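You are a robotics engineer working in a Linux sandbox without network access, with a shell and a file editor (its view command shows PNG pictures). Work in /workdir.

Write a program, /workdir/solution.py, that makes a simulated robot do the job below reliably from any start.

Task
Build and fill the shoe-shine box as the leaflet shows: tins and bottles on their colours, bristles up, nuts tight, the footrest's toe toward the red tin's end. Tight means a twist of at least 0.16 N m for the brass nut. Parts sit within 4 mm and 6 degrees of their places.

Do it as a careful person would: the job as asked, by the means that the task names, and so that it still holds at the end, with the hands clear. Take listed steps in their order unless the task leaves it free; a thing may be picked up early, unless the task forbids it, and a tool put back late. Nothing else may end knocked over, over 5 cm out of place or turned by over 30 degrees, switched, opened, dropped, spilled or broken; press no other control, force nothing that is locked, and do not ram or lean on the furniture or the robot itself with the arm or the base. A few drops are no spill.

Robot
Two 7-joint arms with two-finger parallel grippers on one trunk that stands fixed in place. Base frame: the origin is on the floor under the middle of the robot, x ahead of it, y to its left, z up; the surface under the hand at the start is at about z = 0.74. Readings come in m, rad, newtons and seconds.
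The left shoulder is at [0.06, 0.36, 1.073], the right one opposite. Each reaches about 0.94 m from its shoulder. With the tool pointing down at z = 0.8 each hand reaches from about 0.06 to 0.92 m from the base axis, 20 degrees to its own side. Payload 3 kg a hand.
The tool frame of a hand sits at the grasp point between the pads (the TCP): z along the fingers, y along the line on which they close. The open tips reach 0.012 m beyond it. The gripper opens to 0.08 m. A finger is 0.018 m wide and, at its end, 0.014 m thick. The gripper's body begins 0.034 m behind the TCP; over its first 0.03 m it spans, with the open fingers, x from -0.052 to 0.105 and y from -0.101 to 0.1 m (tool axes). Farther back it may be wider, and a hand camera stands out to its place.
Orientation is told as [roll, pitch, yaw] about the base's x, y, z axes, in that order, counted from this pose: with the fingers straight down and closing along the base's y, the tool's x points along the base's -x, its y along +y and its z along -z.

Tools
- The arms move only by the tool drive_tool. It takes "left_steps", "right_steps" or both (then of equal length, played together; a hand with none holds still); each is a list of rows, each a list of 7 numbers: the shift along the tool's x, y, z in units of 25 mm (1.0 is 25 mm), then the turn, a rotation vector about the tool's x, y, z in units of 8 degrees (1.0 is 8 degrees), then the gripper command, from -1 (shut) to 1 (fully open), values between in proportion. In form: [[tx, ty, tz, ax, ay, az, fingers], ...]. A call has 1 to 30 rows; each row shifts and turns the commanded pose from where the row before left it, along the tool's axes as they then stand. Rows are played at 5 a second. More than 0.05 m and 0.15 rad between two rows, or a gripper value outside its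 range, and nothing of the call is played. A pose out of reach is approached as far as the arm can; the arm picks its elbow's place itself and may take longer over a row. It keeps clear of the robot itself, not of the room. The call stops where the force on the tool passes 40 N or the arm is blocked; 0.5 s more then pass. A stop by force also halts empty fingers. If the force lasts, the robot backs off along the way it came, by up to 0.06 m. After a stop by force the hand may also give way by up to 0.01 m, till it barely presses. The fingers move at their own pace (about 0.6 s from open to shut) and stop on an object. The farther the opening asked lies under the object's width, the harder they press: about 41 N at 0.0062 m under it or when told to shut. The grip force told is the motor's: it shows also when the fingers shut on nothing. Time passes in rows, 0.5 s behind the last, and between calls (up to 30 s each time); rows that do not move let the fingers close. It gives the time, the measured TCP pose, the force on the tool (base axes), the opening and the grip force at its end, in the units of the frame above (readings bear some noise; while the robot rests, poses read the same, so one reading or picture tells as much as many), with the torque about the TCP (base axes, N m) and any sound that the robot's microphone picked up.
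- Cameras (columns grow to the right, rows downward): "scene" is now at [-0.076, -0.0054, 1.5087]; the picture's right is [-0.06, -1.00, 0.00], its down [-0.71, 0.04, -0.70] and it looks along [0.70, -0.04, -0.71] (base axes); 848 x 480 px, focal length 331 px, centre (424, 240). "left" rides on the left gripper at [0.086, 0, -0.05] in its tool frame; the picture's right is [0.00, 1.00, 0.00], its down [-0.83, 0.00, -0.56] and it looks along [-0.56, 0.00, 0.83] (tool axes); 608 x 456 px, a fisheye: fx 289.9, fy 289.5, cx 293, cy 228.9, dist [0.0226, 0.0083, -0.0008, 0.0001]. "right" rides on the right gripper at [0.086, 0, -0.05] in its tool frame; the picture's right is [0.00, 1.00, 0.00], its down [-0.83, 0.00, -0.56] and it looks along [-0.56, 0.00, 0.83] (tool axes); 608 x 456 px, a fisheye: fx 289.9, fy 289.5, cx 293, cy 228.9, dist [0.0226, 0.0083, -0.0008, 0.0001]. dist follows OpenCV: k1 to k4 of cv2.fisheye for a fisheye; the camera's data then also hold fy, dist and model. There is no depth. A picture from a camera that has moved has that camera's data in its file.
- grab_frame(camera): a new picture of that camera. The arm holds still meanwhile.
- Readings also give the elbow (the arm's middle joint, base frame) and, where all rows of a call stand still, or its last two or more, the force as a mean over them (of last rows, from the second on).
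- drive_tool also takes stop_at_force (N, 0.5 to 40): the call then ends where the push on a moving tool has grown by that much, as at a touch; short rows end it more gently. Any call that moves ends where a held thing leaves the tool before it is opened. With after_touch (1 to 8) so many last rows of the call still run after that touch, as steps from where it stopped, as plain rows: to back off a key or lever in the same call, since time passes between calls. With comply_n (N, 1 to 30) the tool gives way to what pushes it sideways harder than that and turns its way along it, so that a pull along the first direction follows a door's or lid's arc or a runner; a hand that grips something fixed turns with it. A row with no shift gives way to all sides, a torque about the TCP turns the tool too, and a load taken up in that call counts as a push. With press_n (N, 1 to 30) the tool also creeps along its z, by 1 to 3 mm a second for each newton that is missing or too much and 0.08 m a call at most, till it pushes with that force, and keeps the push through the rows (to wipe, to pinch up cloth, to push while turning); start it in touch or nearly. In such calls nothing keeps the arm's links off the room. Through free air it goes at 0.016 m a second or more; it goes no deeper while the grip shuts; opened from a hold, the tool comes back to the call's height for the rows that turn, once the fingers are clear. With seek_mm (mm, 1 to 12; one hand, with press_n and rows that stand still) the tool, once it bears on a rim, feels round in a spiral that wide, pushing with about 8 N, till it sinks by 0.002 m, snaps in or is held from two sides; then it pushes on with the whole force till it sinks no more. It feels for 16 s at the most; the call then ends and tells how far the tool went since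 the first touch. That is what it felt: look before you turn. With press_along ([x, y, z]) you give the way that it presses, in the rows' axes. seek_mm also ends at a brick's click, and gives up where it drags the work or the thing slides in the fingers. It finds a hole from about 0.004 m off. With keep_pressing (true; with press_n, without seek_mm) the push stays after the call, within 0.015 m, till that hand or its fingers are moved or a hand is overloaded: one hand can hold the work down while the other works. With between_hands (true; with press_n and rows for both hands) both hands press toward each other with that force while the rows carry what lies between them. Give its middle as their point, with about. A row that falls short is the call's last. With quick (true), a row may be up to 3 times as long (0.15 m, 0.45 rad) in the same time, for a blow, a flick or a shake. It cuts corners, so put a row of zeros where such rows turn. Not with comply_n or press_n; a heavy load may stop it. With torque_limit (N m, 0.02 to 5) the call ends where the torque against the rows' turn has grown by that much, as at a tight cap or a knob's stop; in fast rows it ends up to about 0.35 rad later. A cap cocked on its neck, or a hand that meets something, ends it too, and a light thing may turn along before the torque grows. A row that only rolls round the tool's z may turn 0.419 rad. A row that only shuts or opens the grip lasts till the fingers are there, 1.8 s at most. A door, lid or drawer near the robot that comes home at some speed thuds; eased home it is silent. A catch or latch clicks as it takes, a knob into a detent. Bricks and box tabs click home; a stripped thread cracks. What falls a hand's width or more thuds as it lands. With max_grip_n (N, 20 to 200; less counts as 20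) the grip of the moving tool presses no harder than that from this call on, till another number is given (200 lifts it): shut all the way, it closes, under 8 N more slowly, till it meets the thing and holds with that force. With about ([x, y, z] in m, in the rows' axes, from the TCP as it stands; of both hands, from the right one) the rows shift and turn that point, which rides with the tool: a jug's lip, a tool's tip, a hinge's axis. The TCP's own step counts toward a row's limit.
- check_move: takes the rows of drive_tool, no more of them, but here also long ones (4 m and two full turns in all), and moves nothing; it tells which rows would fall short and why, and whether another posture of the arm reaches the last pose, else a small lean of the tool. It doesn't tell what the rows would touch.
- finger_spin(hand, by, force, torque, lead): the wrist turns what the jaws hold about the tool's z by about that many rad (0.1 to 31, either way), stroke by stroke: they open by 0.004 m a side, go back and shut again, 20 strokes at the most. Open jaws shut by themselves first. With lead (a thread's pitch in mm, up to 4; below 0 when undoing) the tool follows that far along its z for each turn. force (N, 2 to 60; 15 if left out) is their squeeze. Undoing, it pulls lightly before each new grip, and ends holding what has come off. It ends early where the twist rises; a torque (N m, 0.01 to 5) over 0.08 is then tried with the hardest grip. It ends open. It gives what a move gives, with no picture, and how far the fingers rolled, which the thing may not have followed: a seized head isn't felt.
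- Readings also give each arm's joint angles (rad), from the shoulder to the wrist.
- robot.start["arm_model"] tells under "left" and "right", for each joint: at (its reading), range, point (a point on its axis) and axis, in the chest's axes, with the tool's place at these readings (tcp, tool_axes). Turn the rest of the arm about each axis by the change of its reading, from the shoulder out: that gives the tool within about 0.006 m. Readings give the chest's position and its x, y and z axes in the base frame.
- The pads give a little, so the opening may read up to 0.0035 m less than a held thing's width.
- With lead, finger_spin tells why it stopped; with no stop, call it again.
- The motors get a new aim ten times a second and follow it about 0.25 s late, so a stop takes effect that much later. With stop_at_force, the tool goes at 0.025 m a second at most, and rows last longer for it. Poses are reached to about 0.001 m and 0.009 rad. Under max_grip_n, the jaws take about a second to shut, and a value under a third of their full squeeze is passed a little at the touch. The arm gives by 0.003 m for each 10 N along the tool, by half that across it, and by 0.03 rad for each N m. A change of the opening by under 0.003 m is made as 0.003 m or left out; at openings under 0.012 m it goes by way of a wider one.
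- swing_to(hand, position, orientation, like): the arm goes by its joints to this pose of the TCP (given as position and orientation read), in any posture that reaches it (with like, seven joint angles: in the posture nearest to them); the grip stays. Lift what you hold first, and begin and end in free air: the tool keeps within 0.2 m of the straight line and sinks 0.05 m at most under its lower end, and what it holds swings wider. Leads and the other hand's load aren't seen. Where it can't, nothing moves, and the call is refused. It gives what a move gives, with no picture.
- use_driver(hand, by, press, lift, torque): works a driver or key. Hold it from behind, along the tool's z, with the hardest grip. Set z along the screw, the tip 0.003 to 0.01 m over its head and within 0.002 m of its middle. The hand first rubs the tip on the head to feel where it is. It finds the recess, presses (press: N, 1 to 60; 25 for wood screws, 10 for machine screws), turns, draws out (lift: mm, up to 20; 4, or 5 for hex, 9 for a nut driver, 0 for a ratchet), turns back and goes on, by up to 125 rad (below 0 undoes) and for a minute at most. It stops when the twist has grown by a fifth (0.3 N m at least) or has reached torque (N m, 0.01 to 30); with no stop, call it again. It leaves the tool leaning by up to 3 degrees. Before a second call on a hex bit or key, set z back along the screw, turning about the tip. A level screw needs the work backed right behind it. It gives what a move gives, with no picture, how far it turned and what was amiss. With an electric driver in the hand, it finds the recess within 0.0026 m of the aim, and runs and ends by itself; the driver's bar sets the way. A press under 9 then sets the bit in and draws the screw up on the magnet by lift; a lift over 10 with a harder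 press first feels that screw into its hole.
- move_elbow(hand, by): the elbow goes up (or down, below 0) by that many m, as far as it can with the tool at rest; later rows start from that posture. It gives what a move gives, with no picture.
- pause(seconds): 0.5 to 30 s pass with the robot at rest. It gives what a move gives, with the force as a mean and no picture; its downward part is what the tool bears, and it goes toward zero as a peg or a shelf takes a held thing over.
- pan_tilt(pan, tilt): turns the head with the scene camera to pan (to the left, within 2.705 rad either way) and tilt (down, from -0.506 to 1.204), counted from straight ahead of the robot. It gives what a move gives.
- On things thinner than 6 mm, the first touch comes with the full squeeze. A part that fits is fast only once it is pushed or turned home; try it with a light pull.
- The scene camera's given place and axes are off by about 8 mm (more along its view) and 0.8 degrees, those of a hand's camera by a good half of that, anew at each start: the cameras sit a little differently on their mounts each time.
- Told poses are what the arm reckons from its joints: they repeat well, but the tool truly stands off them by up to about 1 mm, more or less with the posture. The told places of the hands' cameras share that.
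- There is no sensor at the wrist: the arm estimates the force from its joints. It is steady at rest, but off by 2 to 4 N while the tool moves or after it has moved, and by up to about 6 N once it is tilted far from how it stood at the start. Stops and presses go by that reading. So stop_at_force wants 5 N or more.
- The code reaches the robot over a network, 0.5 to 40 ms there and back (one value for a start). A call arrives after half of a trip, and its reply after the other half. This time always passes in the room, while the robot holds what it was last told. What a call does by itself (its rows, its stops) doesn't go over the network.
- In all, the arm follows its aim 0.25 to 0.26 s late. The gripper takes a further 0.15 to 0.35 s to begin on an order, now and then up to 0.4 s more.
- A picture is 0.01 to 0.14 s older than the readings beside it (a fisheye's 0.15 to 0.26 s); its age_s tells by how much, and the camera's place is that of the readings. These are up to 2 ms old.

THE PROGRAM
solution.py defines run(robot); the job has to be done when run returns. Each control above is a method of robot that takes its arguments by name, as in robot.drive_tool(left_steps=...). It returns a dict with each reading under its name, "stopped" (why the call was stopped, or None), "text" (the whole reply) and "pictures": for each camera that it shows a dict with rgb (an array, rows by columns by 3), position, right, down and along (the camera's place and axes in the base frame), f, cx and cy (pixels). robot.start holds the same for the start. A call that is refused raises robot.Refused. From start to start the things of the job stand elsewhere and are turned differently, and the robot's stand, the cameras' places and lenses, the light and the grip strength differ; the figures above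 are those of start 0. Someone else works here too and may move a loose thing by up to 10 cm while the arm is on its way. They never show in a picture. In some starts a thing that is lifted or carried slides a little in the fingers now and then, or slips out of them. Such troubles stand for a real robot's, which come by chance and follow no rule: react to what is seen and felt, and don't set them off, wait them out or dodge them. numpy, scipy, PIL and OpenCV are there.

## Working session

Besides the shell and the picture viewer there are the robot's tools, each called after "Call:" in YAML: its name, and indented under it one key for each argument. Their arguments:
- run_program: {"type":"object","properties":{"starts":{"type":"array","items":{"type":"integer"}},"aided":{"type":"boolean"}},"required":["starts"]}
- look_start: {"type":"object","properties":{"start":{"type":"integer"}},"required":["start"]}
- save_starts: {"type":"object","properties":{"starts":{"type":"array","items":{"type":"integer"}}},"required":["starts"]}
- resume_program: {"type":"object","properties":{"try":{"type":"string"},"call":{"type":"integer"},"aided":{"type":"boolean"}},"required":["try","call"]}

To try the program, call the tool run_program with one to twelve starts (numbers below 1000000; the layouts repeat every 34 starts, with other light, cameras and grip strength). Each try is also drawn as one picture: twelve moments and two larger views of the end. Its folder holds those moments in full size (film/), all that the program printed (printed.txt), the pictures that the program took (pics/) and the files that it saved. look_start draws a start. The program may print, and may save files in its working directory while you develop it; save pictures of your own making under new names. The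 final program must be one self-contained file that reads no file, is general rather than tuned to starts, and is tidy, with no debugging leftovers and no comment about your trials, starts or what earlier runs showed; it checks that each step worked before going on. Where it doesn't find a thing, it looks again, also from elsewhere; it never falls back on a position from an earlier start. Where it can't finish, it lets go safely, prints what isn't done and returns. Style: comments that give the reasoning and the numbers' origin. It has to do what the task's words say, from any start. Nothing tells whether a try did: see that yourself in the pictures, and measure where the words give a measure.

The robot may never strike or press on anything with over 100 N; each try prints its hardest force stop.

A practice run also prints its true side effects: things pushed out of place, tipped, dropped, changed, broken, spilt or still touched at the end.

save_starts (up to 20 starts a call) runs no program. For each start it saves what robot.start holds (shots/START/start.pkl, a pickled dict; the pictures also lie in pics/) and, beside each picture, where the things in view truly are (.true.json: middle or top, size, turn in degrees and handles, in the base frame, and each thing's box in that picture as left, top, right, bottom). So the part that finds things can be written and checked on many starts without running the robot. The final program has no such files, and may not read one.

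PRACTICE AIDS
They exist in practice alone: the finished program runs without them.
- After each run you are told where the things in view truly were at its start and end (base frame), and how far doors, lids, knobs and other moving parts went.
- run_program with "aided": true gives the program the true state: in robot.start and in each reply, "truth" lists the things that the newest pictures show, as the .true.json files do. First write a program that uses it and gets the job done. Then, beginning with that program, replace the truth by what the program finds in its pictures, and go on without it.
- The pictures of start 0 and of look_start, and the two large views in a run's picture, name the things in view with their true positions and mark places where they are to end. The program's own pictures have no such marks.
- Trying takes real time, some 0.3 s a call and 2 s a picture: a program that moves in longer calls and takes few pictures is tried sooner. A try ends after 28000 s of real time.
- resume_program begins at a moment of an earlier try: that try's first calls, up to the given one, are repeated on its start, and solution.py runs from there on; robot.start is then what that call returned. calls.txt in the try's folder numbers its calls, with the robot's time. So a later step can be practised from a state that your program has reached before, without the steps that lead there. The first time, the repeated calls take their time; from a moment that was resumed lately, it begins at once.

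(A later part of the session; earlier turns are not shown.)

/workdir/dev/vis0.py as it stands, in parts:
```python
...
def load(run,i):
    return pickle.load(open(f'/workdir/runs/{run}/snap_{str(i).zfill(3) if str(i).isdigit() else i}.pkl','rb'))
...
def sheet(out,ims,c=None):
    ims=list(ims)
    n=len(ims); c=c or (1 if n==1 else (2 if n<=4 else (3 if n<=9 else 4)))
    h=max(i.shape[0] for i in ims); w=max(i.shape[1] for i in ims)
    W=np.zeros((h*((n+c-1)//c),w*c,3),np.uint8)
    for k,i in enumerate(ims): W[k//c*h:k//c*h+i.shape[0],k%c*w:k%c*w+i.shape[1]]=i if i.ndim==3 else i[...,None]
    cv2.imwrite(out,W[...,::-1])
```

```bash
cd /workdir; ls; ls dev runs; cat dev/explib.py; cat dev/vis0.py
```

```text
dev
pics
runs
shots
solution.py
start0
dev:
cal0.py
d0.npy
e1.py
e2.py
e3.py
e4.py
e5.py
e6.py
explib.py
lay.py
m1.py
m2.py
up.py
ups.py
vis0.py

runs:
003_start0
004_start0
005_start0
006_start0
007_start12
007_start6
008_start6
009_start0
009_start10
009_start16
009_start17
009_start18
009_start2
009_start22
009_start23
009_start24
009_start25
009_start7
009_start9
010_start16
010_start2
010_start22
010_start30
010_start33
010_start9
import numpy as np, cv2, pickle
from scipy.spatial.transform import Rotation as Rot
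R0 = np.diag([-1., 1., -1.])
def rot_of(rpy): return Rot.from_euler('xyz', rpy).as_matrix() @ R0
def rpy_of(R): return Rot.from_matrix(R @ R0).as_euler('xyz')
def down(yaw=0, pitch=0, roll=0): return rot_of(np.radians([roll, pitch, yaw]))
class Bot:
    def __init__(s, robot):
        s.r = robot; s.last = robot.start; s.g = {h: min(1,robot.start[h+'_finger_gap']/0.04-1) for h in ('left','right')}; s.n=0
    def pose(s, h): return np.array(s.last[h+'_position']), rot_of(s.last[h+'_orientation'])
    def rows(s, h, p, R, step=0.04, astep=0.14):
        p0, Rr = s.pose(h)
        rv = Rot.from_matrix(Rr.T @ R).as_rotvec()
        n = max(1, int(np.ceil(max(np.linalg.norm(p-p0)/step, np.linalg.norm(rv)/astep))))
        out = []
        for i in range(n):
            Ri = Rr @ Rot.from_rotvec(rv*i/n).as_matrix()
            out.append([*(Ri.T @ (p-p0)/n/0.025), *(rv/n/np.radians(8)), s.g[h]])
        return [[float(v) for v in r] for r in out]
    def move(s, h, p, R, step=0.04, **kw):
        p = np.array(p, float)
        while True:
            rows = s.rows(h, p, R, step)
            s.last = s.r.drive_tool(**{h+'_steps': rows[:30]}, **kw)
            if len(rows) <= 30 or s.last['stopped']: break
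        q, Q = s.pose(h)
        log('move', h, p.round(4), 'err', ((q-p)*1000).round(1), np.degrees(Rot.from_matrix(Q@R.T).as_rotvec()).round(2), s.last['stopped'], s.last[h+'_wrist_force'], list(s.last.get('pictures',{})), s.last['time'])
        return s.last
    def snap(s, cam, name=None):
        r = s.r.grab_frame(camera=cam)
        p = r['pictures'][cam]
        s.n += 1
        name = name or f'{s.n:03d}'
        pickle.dump(dict(pic=p, truth=r.get('truth'), reading={k:v for k,v in s.last.items() if k not in('pictures','truth')}), open(f'snap_{name}.pkl','wb'))
        return r
def log(*a):
    with open('log.txt','a') as f: print(*a,file=f)
def lookpose(target, dist, yaw, elev):
    R = down(yaw=yaw, pitch=elev-55.84)
    along = R @ np.array([-0.56,0,0.83]); along/=np.linalg.norm(along)
    cam = np.array(target) - along*dist
    return cam - R @ np.array([0.086,0,-0.05]), R
import numpy as np, cv2, pickle
from scipy.spatial.transform import Rotation as Rot
class Cam:
    def __init__(s, pic, d=np.zeros(6)):
        s.rgb=pic['rgb']; s.pic=pic
        M=np.stack([pic['right'],pic['down'],pic['along']],1); U,_,V=np.linalg.svd(M); s.R0=U@V; s.p0=np.array(pic['position'],float)
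        s.f=np.array([pic['f'],pic.get('fy',pic['f'])]); s.c=np.array([pic['cx'],pic['cy']]); s.k=pic.get('dist')
        s.set(d)
    def set(s,d):
        s.R=s.R0@Rot.from_rotvec(d[3:6]).as_matrix(); s.p=s.p0+s.R0@d[:3]; return s
    def proj(s,P):
        Q=(np.asarray(P,float)-s.p)@s.R
        if s.k is None: return Q[...,:2]/Q[...,2:]*s.f+s.c
        r=np.hypot(Q[...,0],Q[...,1])+1e-12; t=np.arctan2(r,Q[...,2]); t2=t*t; k=s.k
        td=t*(1+t2*(k[0]+t2*(k[1]+t2*(k[2]+t2*k[3]))))
        return Q[...,:2]*(td/r)[...,None]*s.f+s.c
    def ray(s,uv):
        q=(np.asarray(uv,float)-s.c)/s.f
        if s.k is None: d=np.concatenate([q,np.ones_like(q[...,:1])],-1); d/=np.linalg.norm(d,axis=-1,keepdims=True); return d@s.R.T
        td=np.linalg.norm(q,axis=-1)+1e-12; t=td.copy(); k=s.k
        for _ in range(8):
            t2=t*t; t=td/(1+t2*(k[0]+t2*(k[1]+t2*(k[2]+t2*k[3]))))
        d=np.concatenate([q*(np.sin(t)/td)[...,None],np.cos(t)[...,None]],-1)
        return d@s.R.T
    def hit(s,uv,z):
        d=s.ray(uv); return s.p+d*((z-s.p[2])/d[...,2])[...,None]
    def plane(s,o,a,b,w,h,interp=cv2.INTER_CUBIC):
        u,v=np.meshgrid(np.arange(w),np.arange(h))
        P=np.array(o)+u[...,None]*np.array(a)+v[...,None]*np.array(b)
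        m=s.proj(P).astype(np.float32)
        return cv2.remap(s.rgb,m[...,0],m[...,1],interp)
    def top(s,x0,x1,y0,y1,z,res,grid=None):
        """x up, y to the left"""
        w,h=int(round((y1-y0)/res)),int(round((x1-x0)/res))
        im=s.plane([x1,y1,z],[0,-res,0],[-res,0,0],w,h)
        return im
def load(run,i):
    return pickle.load(open(f'/workdir/runs/{run}/snap_{str(i).zfill(3) if str(i).isdigit() else i}.pkl','rb'))
def gridlines(im,a0,da,b0,db,step,la=1000):
    """a along columns, b along rows; ticks each step"""
    im=np.ascontiguousarray(im); h,w=im.shape[:2]; ov=im.copy()
    for (v0,dv,n,ax) in ((a0,da,w,0),(b0,db,h,1)):
        lo,hi=sorted((v0,v0+dv*n))
        for k in range(int(np.ceil(lo/step)),int(np.floor(hi/step))+1):
            p=int(round((k*step-v0)/dv))
            if ax==0: cv2.line(ov,(p,0),(p,h),(0,255,255),1); cv2.putText(im,f'{k*step*la:.0f}',(p+2,12),0,0.4,(0,255,0),1);cv2.putText(ov,f'{k*step*la:.0f}',(p+2,12),0,0.4,(0,255,0),1)
            else: cv2.line(ov,(0,p),(w,p),(0,255,255),1); cv2.putText(im,f'{k*step*la:.0f}',(2,p-2),0,0.4,(0,255,0),1);cv2.putText(ov,f'{k*step*la:.0f}',(2,p-2),0,0.4,(0,255,0),1)
    return cv2.addWeighted(im,0.75,ov,0.25,0)
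def sheet(out,ims,c=None):
    ims=list(ims)
    n=len(ims); c=c or (1 if n==1 else (2 if n<=4 else (3 if n<=9 else 4)))
    h=max(i.shape[0] for i in ims); w=max(i.shape[1] for i in ims)
    W=np.zeros((h*((n+c-1)//c),w*c,3),np.uint8)
    for k,i in enumerate(ims): W[k//c*h:k//c*h+i.shape[0],k%c*w:k%c*w+i.shape[1]]=i if i.ndim==3 else i[...,None]
    cv2.imwrite(out,W[...,::-1])
```

```bash
cd /workdir; cat dev/cal0.py; cat dev/m1.py; cat dev/e5.py; cat dev/lay.py
```

```text
from vis0 import *
from scipy.optimize import least_squares
from scipy.ndimage import map_coordinates
cams={i:Cam(load('004_start0',i)['pic']) for i in list(range(7,20))}
# discs: x,y,z,r
D=np.array([[.695,.050,.766,.0112],[.695,.003,.766,.0112],[.695,-.040,.766,.008],[.617,.035,.766,.023],[.617,-.115,.766,.023],
 [.495,.09,.776,.004],[.495,-.17,.776,.004],[.495,-.01,.776,.0045],[.495,-.07,.776,.0045]])
def samp(cam,uv):
    im=cam.rgb.astype(np.float32)
    return cv2.remap(im,uv[...,0].astype(np.float32),uv[...,1].astype(np.float32),cv2.INTER_CUBIC)
def measure(cam,d,rng):
    a=np.linspace(0,2*np.pi,36,endpoint=False); e=np.stack([np.cos(a),np.sin(a),0*a],1)
    c=cam.proj(d[:3]); 
    if not(40<c[0]<560 and 15<c[1]<440): return None
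    s=np.linspace(-rng,rng,41)
    uv=cam.proj(d[:3]+e[:,None]*(d[3]+s)[None,:,None])
    col=samp(cam,uv); ci=np.median(samp(cam,cam.proj(d[:3]+e*d[3]*0.4)[None]),axis=1)[0]
    dist=np.linalg.norm(col-ci,axis=2)
    g=np.gradient(cv2.GaussianBlur(dist,(5,1),0),axis=1)
    g=g*np.exp(-0.5*(s/rng*1.5)**2)
    k=g.argmax(1); ok=(k>0)&(k<40)
    return uv[np.arange(36),k][ok]
def resid(x,obs):
    d=x[:6]; Dd=x[6:].reshape(-1,4); out=[]
    for c in cams.values(): c.set(d)
    for (i,j,uv) in obs:
        P=cams[i].hit(uv,Dd[j,2]); out.append((np.hypot(*(P[:,:2]-Dd[j,:2]).T)-Dd[j,3])*1000)
    return np.concatenate(out)
# coarse: centroids of blue and red
x=np.r_[np.zeros(6),D.ravel()]
ob=[]
for i,c in cams.items():
    for j,f in ((1,lambda r,g,b:(b>r+40)),(4,lambda r,g,b:(r>1.9*g)&(b>0.9*g)&(r>80))):
        res=0.0005; im=c.top(D[j,0]-.035,D[j,0]+.035,D[j,1]-.035,D[j,1]+.035,.766,res).astype(float)
        m=f(*im.transpose(2,0,1)); A=m.sum()*res*res/(np.pi*D[j,3]**2)
        if 0.85<A<1.15:
            v,u=np.nonzero(m); ob.append((i,j,c.proj([D[j,0]+.035-v.mean()*res,D[j,1]+.035-u.mean()*res,.766])))
def r0(y):
    return np.concatenate([cams[i].set(y[:6]).proj(y[6:9] if j==1 else y[9:12])-uv for i,j,uv in ob]+[y[:3]/0.01,y[3:6]/0.02])
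s=least_squares(r0,np.r_[np.zeros(6),D[1,:3],D[4,:3]],loss='soft_l1'); print(len(ob),s.x.round(4),s.fun.std())
x[:6]=s.x[:6]
for it,rng in enumerate([.003,.002,.0015,.0012]):
    Dd=x[6:].reshape(-1,4); obs=[]
    for i,c in cams.items():
        c.set(x[:6])
        for j in range(len(D)):
            if i in(15,16,17,18,19) and j<5: continue
            m=measure(c,Dd[j],rng)
            if m is not None and len(m)>25: obs.append((i,j,m))
    s=least_squares(resid,x,args=(obs,),loss='cauchy',f_scale=0.3,x_scale=0.001); x=s.x
    print(len(obs),np.median(abs(s.fun)),(x[:3]*1000).round(2),np.degrees(x[3:6]).round(2))
print((x[6:].reshape(-1,4)*1000).round(2))
np.save('d0.npy',x[:6])
for i,c in cams.items():
    Dd=x[6:].reshape(-1,4); o=[]
    for (ii,j,uv) in obs:
        if ii==i:
            P=c.hit(uv,Dd[j,2])[:,:2]-Dd[j,:2]
            f=least_squares(lambda q:(np.hypot(*(P*1000-q[:2]).T)-q[2]),[0,0,Dd[j,3]*1000],loss='cauchy',f_scale=.3).x; o.append(f'{j}:{f[0]:.1f},{f[1]:.1f}')
    print(i,' '.join(o))
from vis0 import *
d=np.load('d0.npy')
cams={i:Cam(load('004_start0',i)['pic'],d) for i in list(range(7,23))}
C=np.array([.655,-.0391])
def gam(im): return (255*(im/255.)**0.6).astype(np.uint8)
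def T(i,x0,x1,y0,y1,z,res=0.0001,st=0.005):
    im=gam(cams[i].top(C[0]+x0,C[0]+x1,C[1]+y0,C[1]+y1,z,res))
    im=gridlines(im,y1,-res,x1,-res,st); cv2.putText(im,f'{i} z{z}',(200,im.shape[0]-8),0,0.6,(255,255,255),1); return im
if __name__=='__main__':
    sheet('/tmp/a.png',[T(i,-.1,-.05,-.15,-.1,z) for z in (0.81,0.816) for i in (15,11,13,7)],4)
def run(robot):
    b = Bot(robot)
    br=[t for t in robot.start['truth'] if t['name']=='bridge board'][0]['centre']
    B=np.array([br[0]+0.16,br[1],0.766])
    def snap(h,name):
        b.last=robot.pause(seconds=0.5); b.snap(h,name)
    def go(h,p,R):
        b.move(h,p,R); log('   q',b.last[h+'_joint angles'])
    go('left',[0.42,0.42,1.08],down())
    go('right',[0.42,-0.42,1.08],down())
    snap('scene','scene')
    for h,s in (('right',-1),('left',1)):
        v=B[:2]-[0.06,0.36*s]; az=np.degrees(np.arctan2(v[1],v[0])); u=np.r_[v/np.linalg.norm(v),0]
        go(h,B-0.12*u+[0,0,0.26],down(yaw=az))
        for k,(dy,pitch,back,up) in enumerate([(0,-10,0.14,0.17),(75,10,0.09,0.2),(0,22,0.10,0.2),(-75,10,0.09,0.2)]):
            back=max(back,np.linalg.norm(v)-(0.66 if pitch>15 else 0.74)); go(h,B-back*u+[0,0,up],down(yaw=az+dy,pitch=pitch)); snap(h,f'{h}_c{k}')
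        if h=='right':
            for k,(x,y,z,yaw,pitch) in enumerate([(-0.13,-0.25,0.20,0,15),(-0.13,-0.41,0.20,0,15),(0.0,-0.41,0.20,0,0),(0.0,-0.25,0.20,0,0)]):
                go(h,B+[x,y,z],down(yaw=yaw,pitch=pitch)); snap(h,f's{k}')
            go(h,[0.42,-0.42,1.08],down())
        else:
            for k,(x,y,z,yaw,pitch) in enumerate([(-0.12,0.30,0.22,0,15),(-0.02,0.28,0.24,0,5)]):
                go(h,B+[x,y,z],down(yaw=yaw,pitch=pitch)); snap(h,f'r{k}')
import json,pickle,numpy as np
def things(i):
    T={}
    for c in ['scene','left','right']:
        for t in json.load(open(f'/workdir/shots/{i}/pics/000_{c}.true.json'))['things']:
            T[(t['name'],tuple(t['centre']))]=t
    return list(T.values())
if __name__=='__main__':
    import matplotlib
```

View /workdir/start0/pics/000_scene.png

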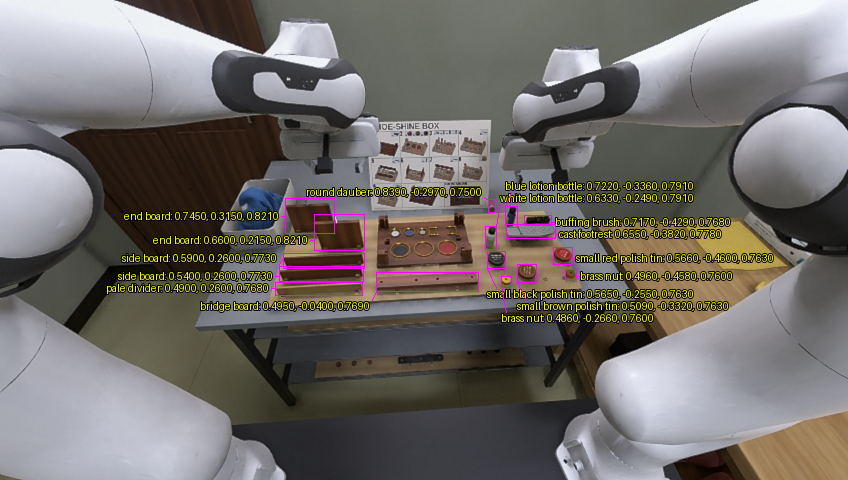

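```bash
cd /workdir/dev; python3 -c "
from vis0 import *
ims=[load('010_start2',n)['pic']['rgb'] for n in ['scene','right_c0','right_c1','right_c2','right_c3','s0','s1','s2','s3','left_c0','r0','r1']]
ims=[cv2.resize(i,(608,int(i.shape[0]*608/i.shape[1]))) for i in ims]
sheet('/tmp/a.png',ims,3)
t=load('010_start2','scene')['truth']
for x in t: print(x)
"
```

```text
{'name': 'side board', 'centre': [0.64, 0.31, 0.773], 'size': [0.23, 0.006, 0.042], 'yaw': -90.0, 'tilt': 0, 'foot_top_z': [0.752, 0.794]}
{'name': 'end board', 'centre': [0.76, 0.265, 0.821], 'size': [0.133, 0.012, 0.138], 'yaw': -90.0, 'tilt': 0, 'foot_top_z': [0.752, 0.89]}
{'name': 'side board', 'centre': [0.69, 0.31, 0.773], 'size': [0.23, 0.006, 0.042], 'yaw': -90.0, 'tilt': 0, 'foot_top_z': [0.752, 0.794]}
{'name': 'end board', 'centre': [0.845, 0.365, 0.821], 'size': [0.133, 0.012, 0.138], 'yaw': -90.0, 'tilt': 0, 'foot_top_z': [0.752, 0.89]}
{'name': 'pale divider', 'centre': [0.59, 0.31, 0.768], 'size': [0.233, 0.006, 0.032], 'yaw': -90.0, 'tilt': 0, 'foot_top_z': [0.752, 0.784]}
{'name': 'small black polish tin', 'centre': [0.623, -0.184, 0.763], 'size': [0.052, 0.052, 0.022], 'yaw': -19.0, 'tilt': 0, 'foot_top_z': [0.752, 0.774]}
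{'name': 'small brown polish tin', 'centre': [0.665, -0.293, 0.763], 'size': [0.052, 0.052, 0.022], 'yaw': -90.0, 'tilt': 0, 'foot_top_z': [0.752, 0.774]}
{'name': 'small red polish tin', 'centre': [0.698, -0.211, 0.763], 'size': [0.052, 0.052, 0.022], 'yaw': -179.0, 'tilt': 0, 'foot_top_z': [0.752, 0.774]}
{'name': 'white lotion bottle', 'centre': [0.886, -0.179, 0.791], 'size': [0.028, 0.028, 0.078], 'yaw': 39.0, 'tilt': 0, 'foot_top_z': [0.752, 0.83]}
{'name': 'blue lotion bottle', 'centre': [0.84, -0.255, 0.791], 'size': [0.028, 0.028, 0.078], 'yaw': -90.0, 'tilt': 0, 'foot_top_z': [0.752, 0.83]}
{'name': 'round dauber', 'centre': [0.553, -0.477, 0.75], 'size': [0.022, 0.022, 0.058], 'yaw': 179.0, 'tilt': 94, 'foot_top_z': [0.733, 0.767]}
{'name': 'buffing brush', 'centre': [0.835, -0.41, 0.768], 'size': [0.083, 0.028, 0.033], 'yaw': 79.0, 'tilt': 0, 'foot_top_z': [0.752, 0.785]}
{'name': 'bridge board', 'centre': [0.595, 0.01, 0.769], 'size': [0.286, 0.036, 0.014], 'yaw': -90.0, 'tilt': 0, 'foot_top_z': [0.762, 0.776]}
{'name': 'cast footrest', 'centre': [0.755, -0.331, 0.778], 'size': [0.153, 0.053, 0.046], 'yaw': -90.0, 'tilt': 0, 'foot_top_z': [0.755, 0.801]}
{'name': 'brass nut', 'centre': [0.824, -0.321, 0.76], 'size': [0.027, 0.026, 0.016], 'yaw': -92.0, 'tilt': 0, 'foot_top_z': [0.752, 0.768]}
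{'name': 'brass nut', 'centre': [0.606, -0.42, 0.76], 'size': [0.027, 0.026, 0.016], 'yaw': -83.0, 'tilt': 0, 'foot_top_z': [0.752, 0.768]}
```

View /tmp/a.png

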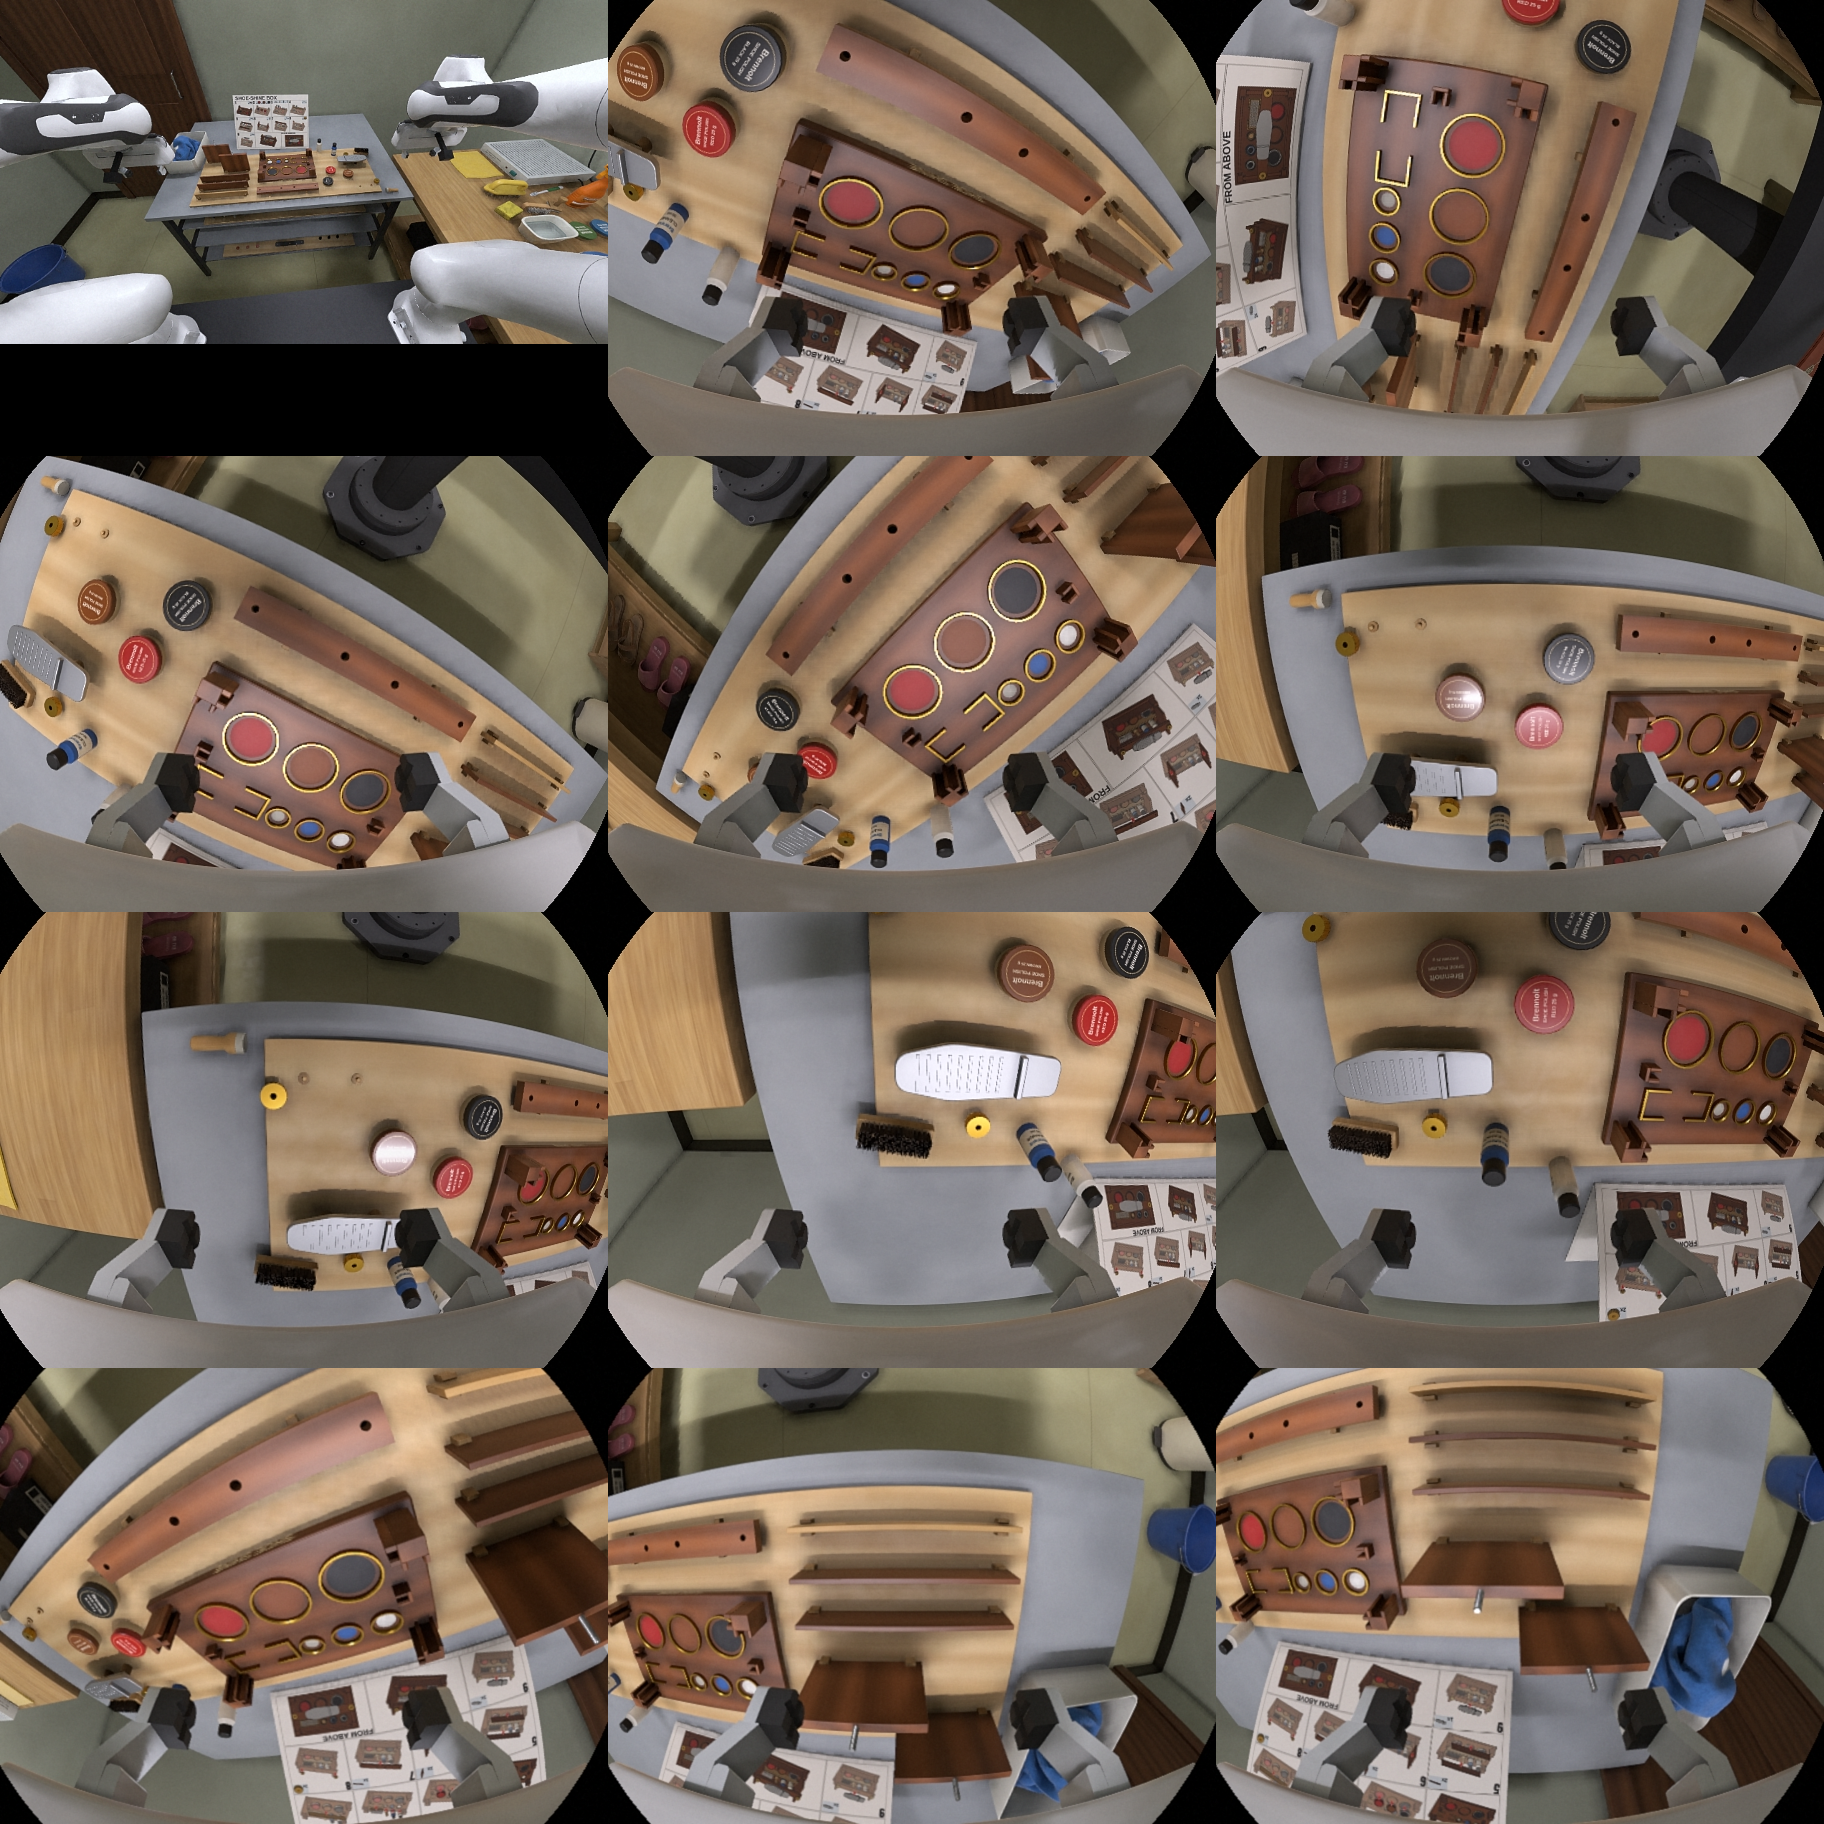

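```bash
cd /workdir/dev; cat m2.py; python3 -c "
from vis0 import *
ims=[load('008_start6','g%d'%n)['pic']['rgb'] for n in range(12)]
sheet('/tmp/a.png',ims,3)
t=load('008_start6','g0')['truth']
for x in load('007_start6','scene')['truth']: print(x)
"; ls ../runs/004_start0 | head -50
```

```text
from vis0 import *
from explib import rot_of
from scipy.optimize import least_squares
cams={i:Cam(load('006_start0',i)['pic']) for i in range(1,10)}
D=np.array([[.69627,.0483,.766],[.69627,.0023,.766],[.6177,-.1136,.766]]); rr=[.0112,.0112,.023]
ob=[]
for i in (1,2,3):
    c=cams[i]
    for j,f in ((0,lambda r,g,b:(b>170)),(1,lambda r,g,b:(b>r+40)),(2,lambda r,g,b:(r>1.9*g)&(b>0.9*g)&(r>80))):
        res=0.0005; im=c.top(D[j,0]-.035,D[j,0]+.035,D[j,1]-.035,D[j,1]+.035,.766,res).astype(float)
        m=f(*im.transpose(2,0,1)); A=m.sum()*res*res/(np.pi*rr[j]**2)
        if 0.8<A<1.2:
            v,u=np.nonzero(m); ob.append((i,j,c.proj([D[j,0]+.035-v.mean()*res,D[j,1]+.035-u.mean()*res,.766])))
s=least_squares(lambda y:np.concatenate([cams[i].set(y).proj(D[j])-uv for i,j,uv in ob]+[y[:3]/0.005,y[3:6]/0.008]),np.zeros(6)); print(len(ob),s.x,s.fun.std())
ims=[]
for i,ax,off in ((4,0,0.0),(5,1,0),(6,1,0)):
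    d=load('006_start0',i); r=d['reading']; p=np.array(r['right_position']); R=rot_of(r['right_orientation']); c=cams[i].set(s.x)
    res=0.0004
    im=c.plane(p-0.125*R[:,ax]-0.2*R[:,2],R[:,ax]*res,R[:,2]*res,625,560)
    ims.append(gridlines(im,-.125,res,-.2,res,0.02))
for i,ax in ((4,0),(5,1),(6,1)):
    d=load('006_start0',i); r=d['reading']; p=np.array(r['right_position']); R=rot_of(r['right_orientation']); c=cams[i].set(s.x)
    res=0.00015; o=-0.047 if i!=5 else -0.015
    off=R[:,1]*0.05*np.sign((c.p-p)@R[:,1]) if ax==0 else R[:,0]*0.009*np.sign((c.p-p)@R[:,0])
    im=c.plane(p+off+o*R[:,ax]-0.05*R[:,2],R[:,ax]*res,R[:,2]*res,625,460)
    ims.append(gridlines(im,o,res,-.05,res,0.01))
sheet('/tmp/a.png',ims,3)
for i in (1,2,7,8,9):
    r=load('006_start0',i)['reading']; print(r['left_joint angles'],r['right_joint angles'],r['right_finger_gap'])
{'name': 'side board', 'centre': [0.59, 0.16, 0.773], 'size': [0.23, 0.006, 0.042], 'yaw': -90.0, 'tilt': 0, 'foot_top_z': [0.752, 0.794]}
{'name': 'end board', 'centre': [0.71, 0.115, 0.821], 'size': [0.133, 0.012, 0.138], 'yaw': -90.0, 'tilt': 0, 'foot_top_z': [0.752, 0.89]}
{'name': 'side board', 'centre': [0.64, 0.16, 0.773], 'size': [0.23, 0.006, 0.042], 'yaw': -90.0, 'tilt': 0, 'foot_top_z': [0.752, 0.794]}
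{'name': 'end board', 'centre': [0.795, 0.215, 0.821], 'size': [0.133, 0.012, 0.138], 'yaw': -90.0, 'tilt': 0, 'foot_top_z': [0.752, 0.89]}
{'name': 'pale divider', 'centre': [0.54, 0.16, 0.768], 'size': [0.233, 0.006, 0.032], 'yaw': -90.0, 'tilt': 0, 'foot_top_z': [0.752, 0.784]}
{'name': 'small black polish tin', 'centre': [0.63, -0.336, 0.763], 'size': [0.052, 0.052, 0.022], 'yaw': -37.0, 'tilt': 0, 'foot_top_z': [0.752, 0.774]}
{'name': 'small brown polish tin', 'centre': [0.615, -0.443, 0.763], 'size': [0.052, 0.052, 0.022], 'yaw': -90.0, 'tilt': 0, 'foot_top_z': [0.752, 0.774]}
{'name': 'small red polish tin', 'centre': [0.589, -0.552, 0.763], 'size': [0.052, 0.052, 0.022], 'yaw': -62.0, 'tilt': 0, 'foot_top_z': [0.752, 0.774]}
{'name': 'white lotion bottle', 'centre': [0.832, -0.311, 0.791], 'size': [0.028, 0.028, 0.078], 'yaw': 85.0, 'tilt': 0, 'foot_top_z': [0.752, 0.83]}
{'name': 'blue lotion bottle', 'centre': [0.719, -0.563, 0.791], 'size': [0.028, 0.028, 0.078], 'yaw': 83.0, 'tilt': 0, 'foot_top_z': [0.752, 0.83]}
{'name': 'round dauber', 'centre': [0.836, -0.571, 0.781], 'size': [0.022, 0.022, 0.058], 'yaw': 12.0, 'tilt': 0, 'foot_top_z': [0.752, 0.81]}
{'name': 'buffing brush', 'centre': [0.8, -0.442, 0.768], 'size': [0.083, 0.028, 0.033], 'yaw': -111.0, 'tilt': 0, 'foot_top_z': [0.752, 0.785]}
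{'name': 'bridge board', 'centre': [0.545, -0.14, 0.769], 'size': [0.286, 0.036, 0.014], 'yaw': -90.0, 'tilt': 0, 'foot_top_z': [0.762, 0.776]}
{'name': 'cast footrest', 'centre': [0.736, -0.453, 0.769], 'size': [0.153, 0.053, 0.046], 'yaw': -92.0, 'tilt': 58, 'foot_top_z': [0.73, 0.809]}
{'name': 'brass nut', 'centre': [0.561, -0.366, 0.76], 'size': [0.027, 0.026, 0.016], 'yaw': 7.0, 'tilt': 0, 'foot_top_z': [0.752, 0.768]}
{'name': 'brass nut', 'centre': [0.547, -0.425, 0.76], 'size': [0.027, 0.026, 0.016], 'yaw': -3.0, 'tilt': 0, 'foot_top_z': [0.752, 0.768]}
calls.txt
film
film.png
pics
printed.txt
snap_001.pkl
snap_002.pkl
snap_003.pkl
snap_004.pkl
snap_005.pkl
snap_006.pkl
snap_007.pkl
snap_008.pkl
snap_009.pkl
snap_010.pkl
snap_011.pkl
snap_012.pkl
snap_013.pkl
snap_014.pkl
snap_015.pkl
snap_016.pkl
snap_017.pkl
snap_018.pkl
snap_019.pkl
snap_020.pkl
snap_021.pkl
snap_022.pkl
solution.py
```

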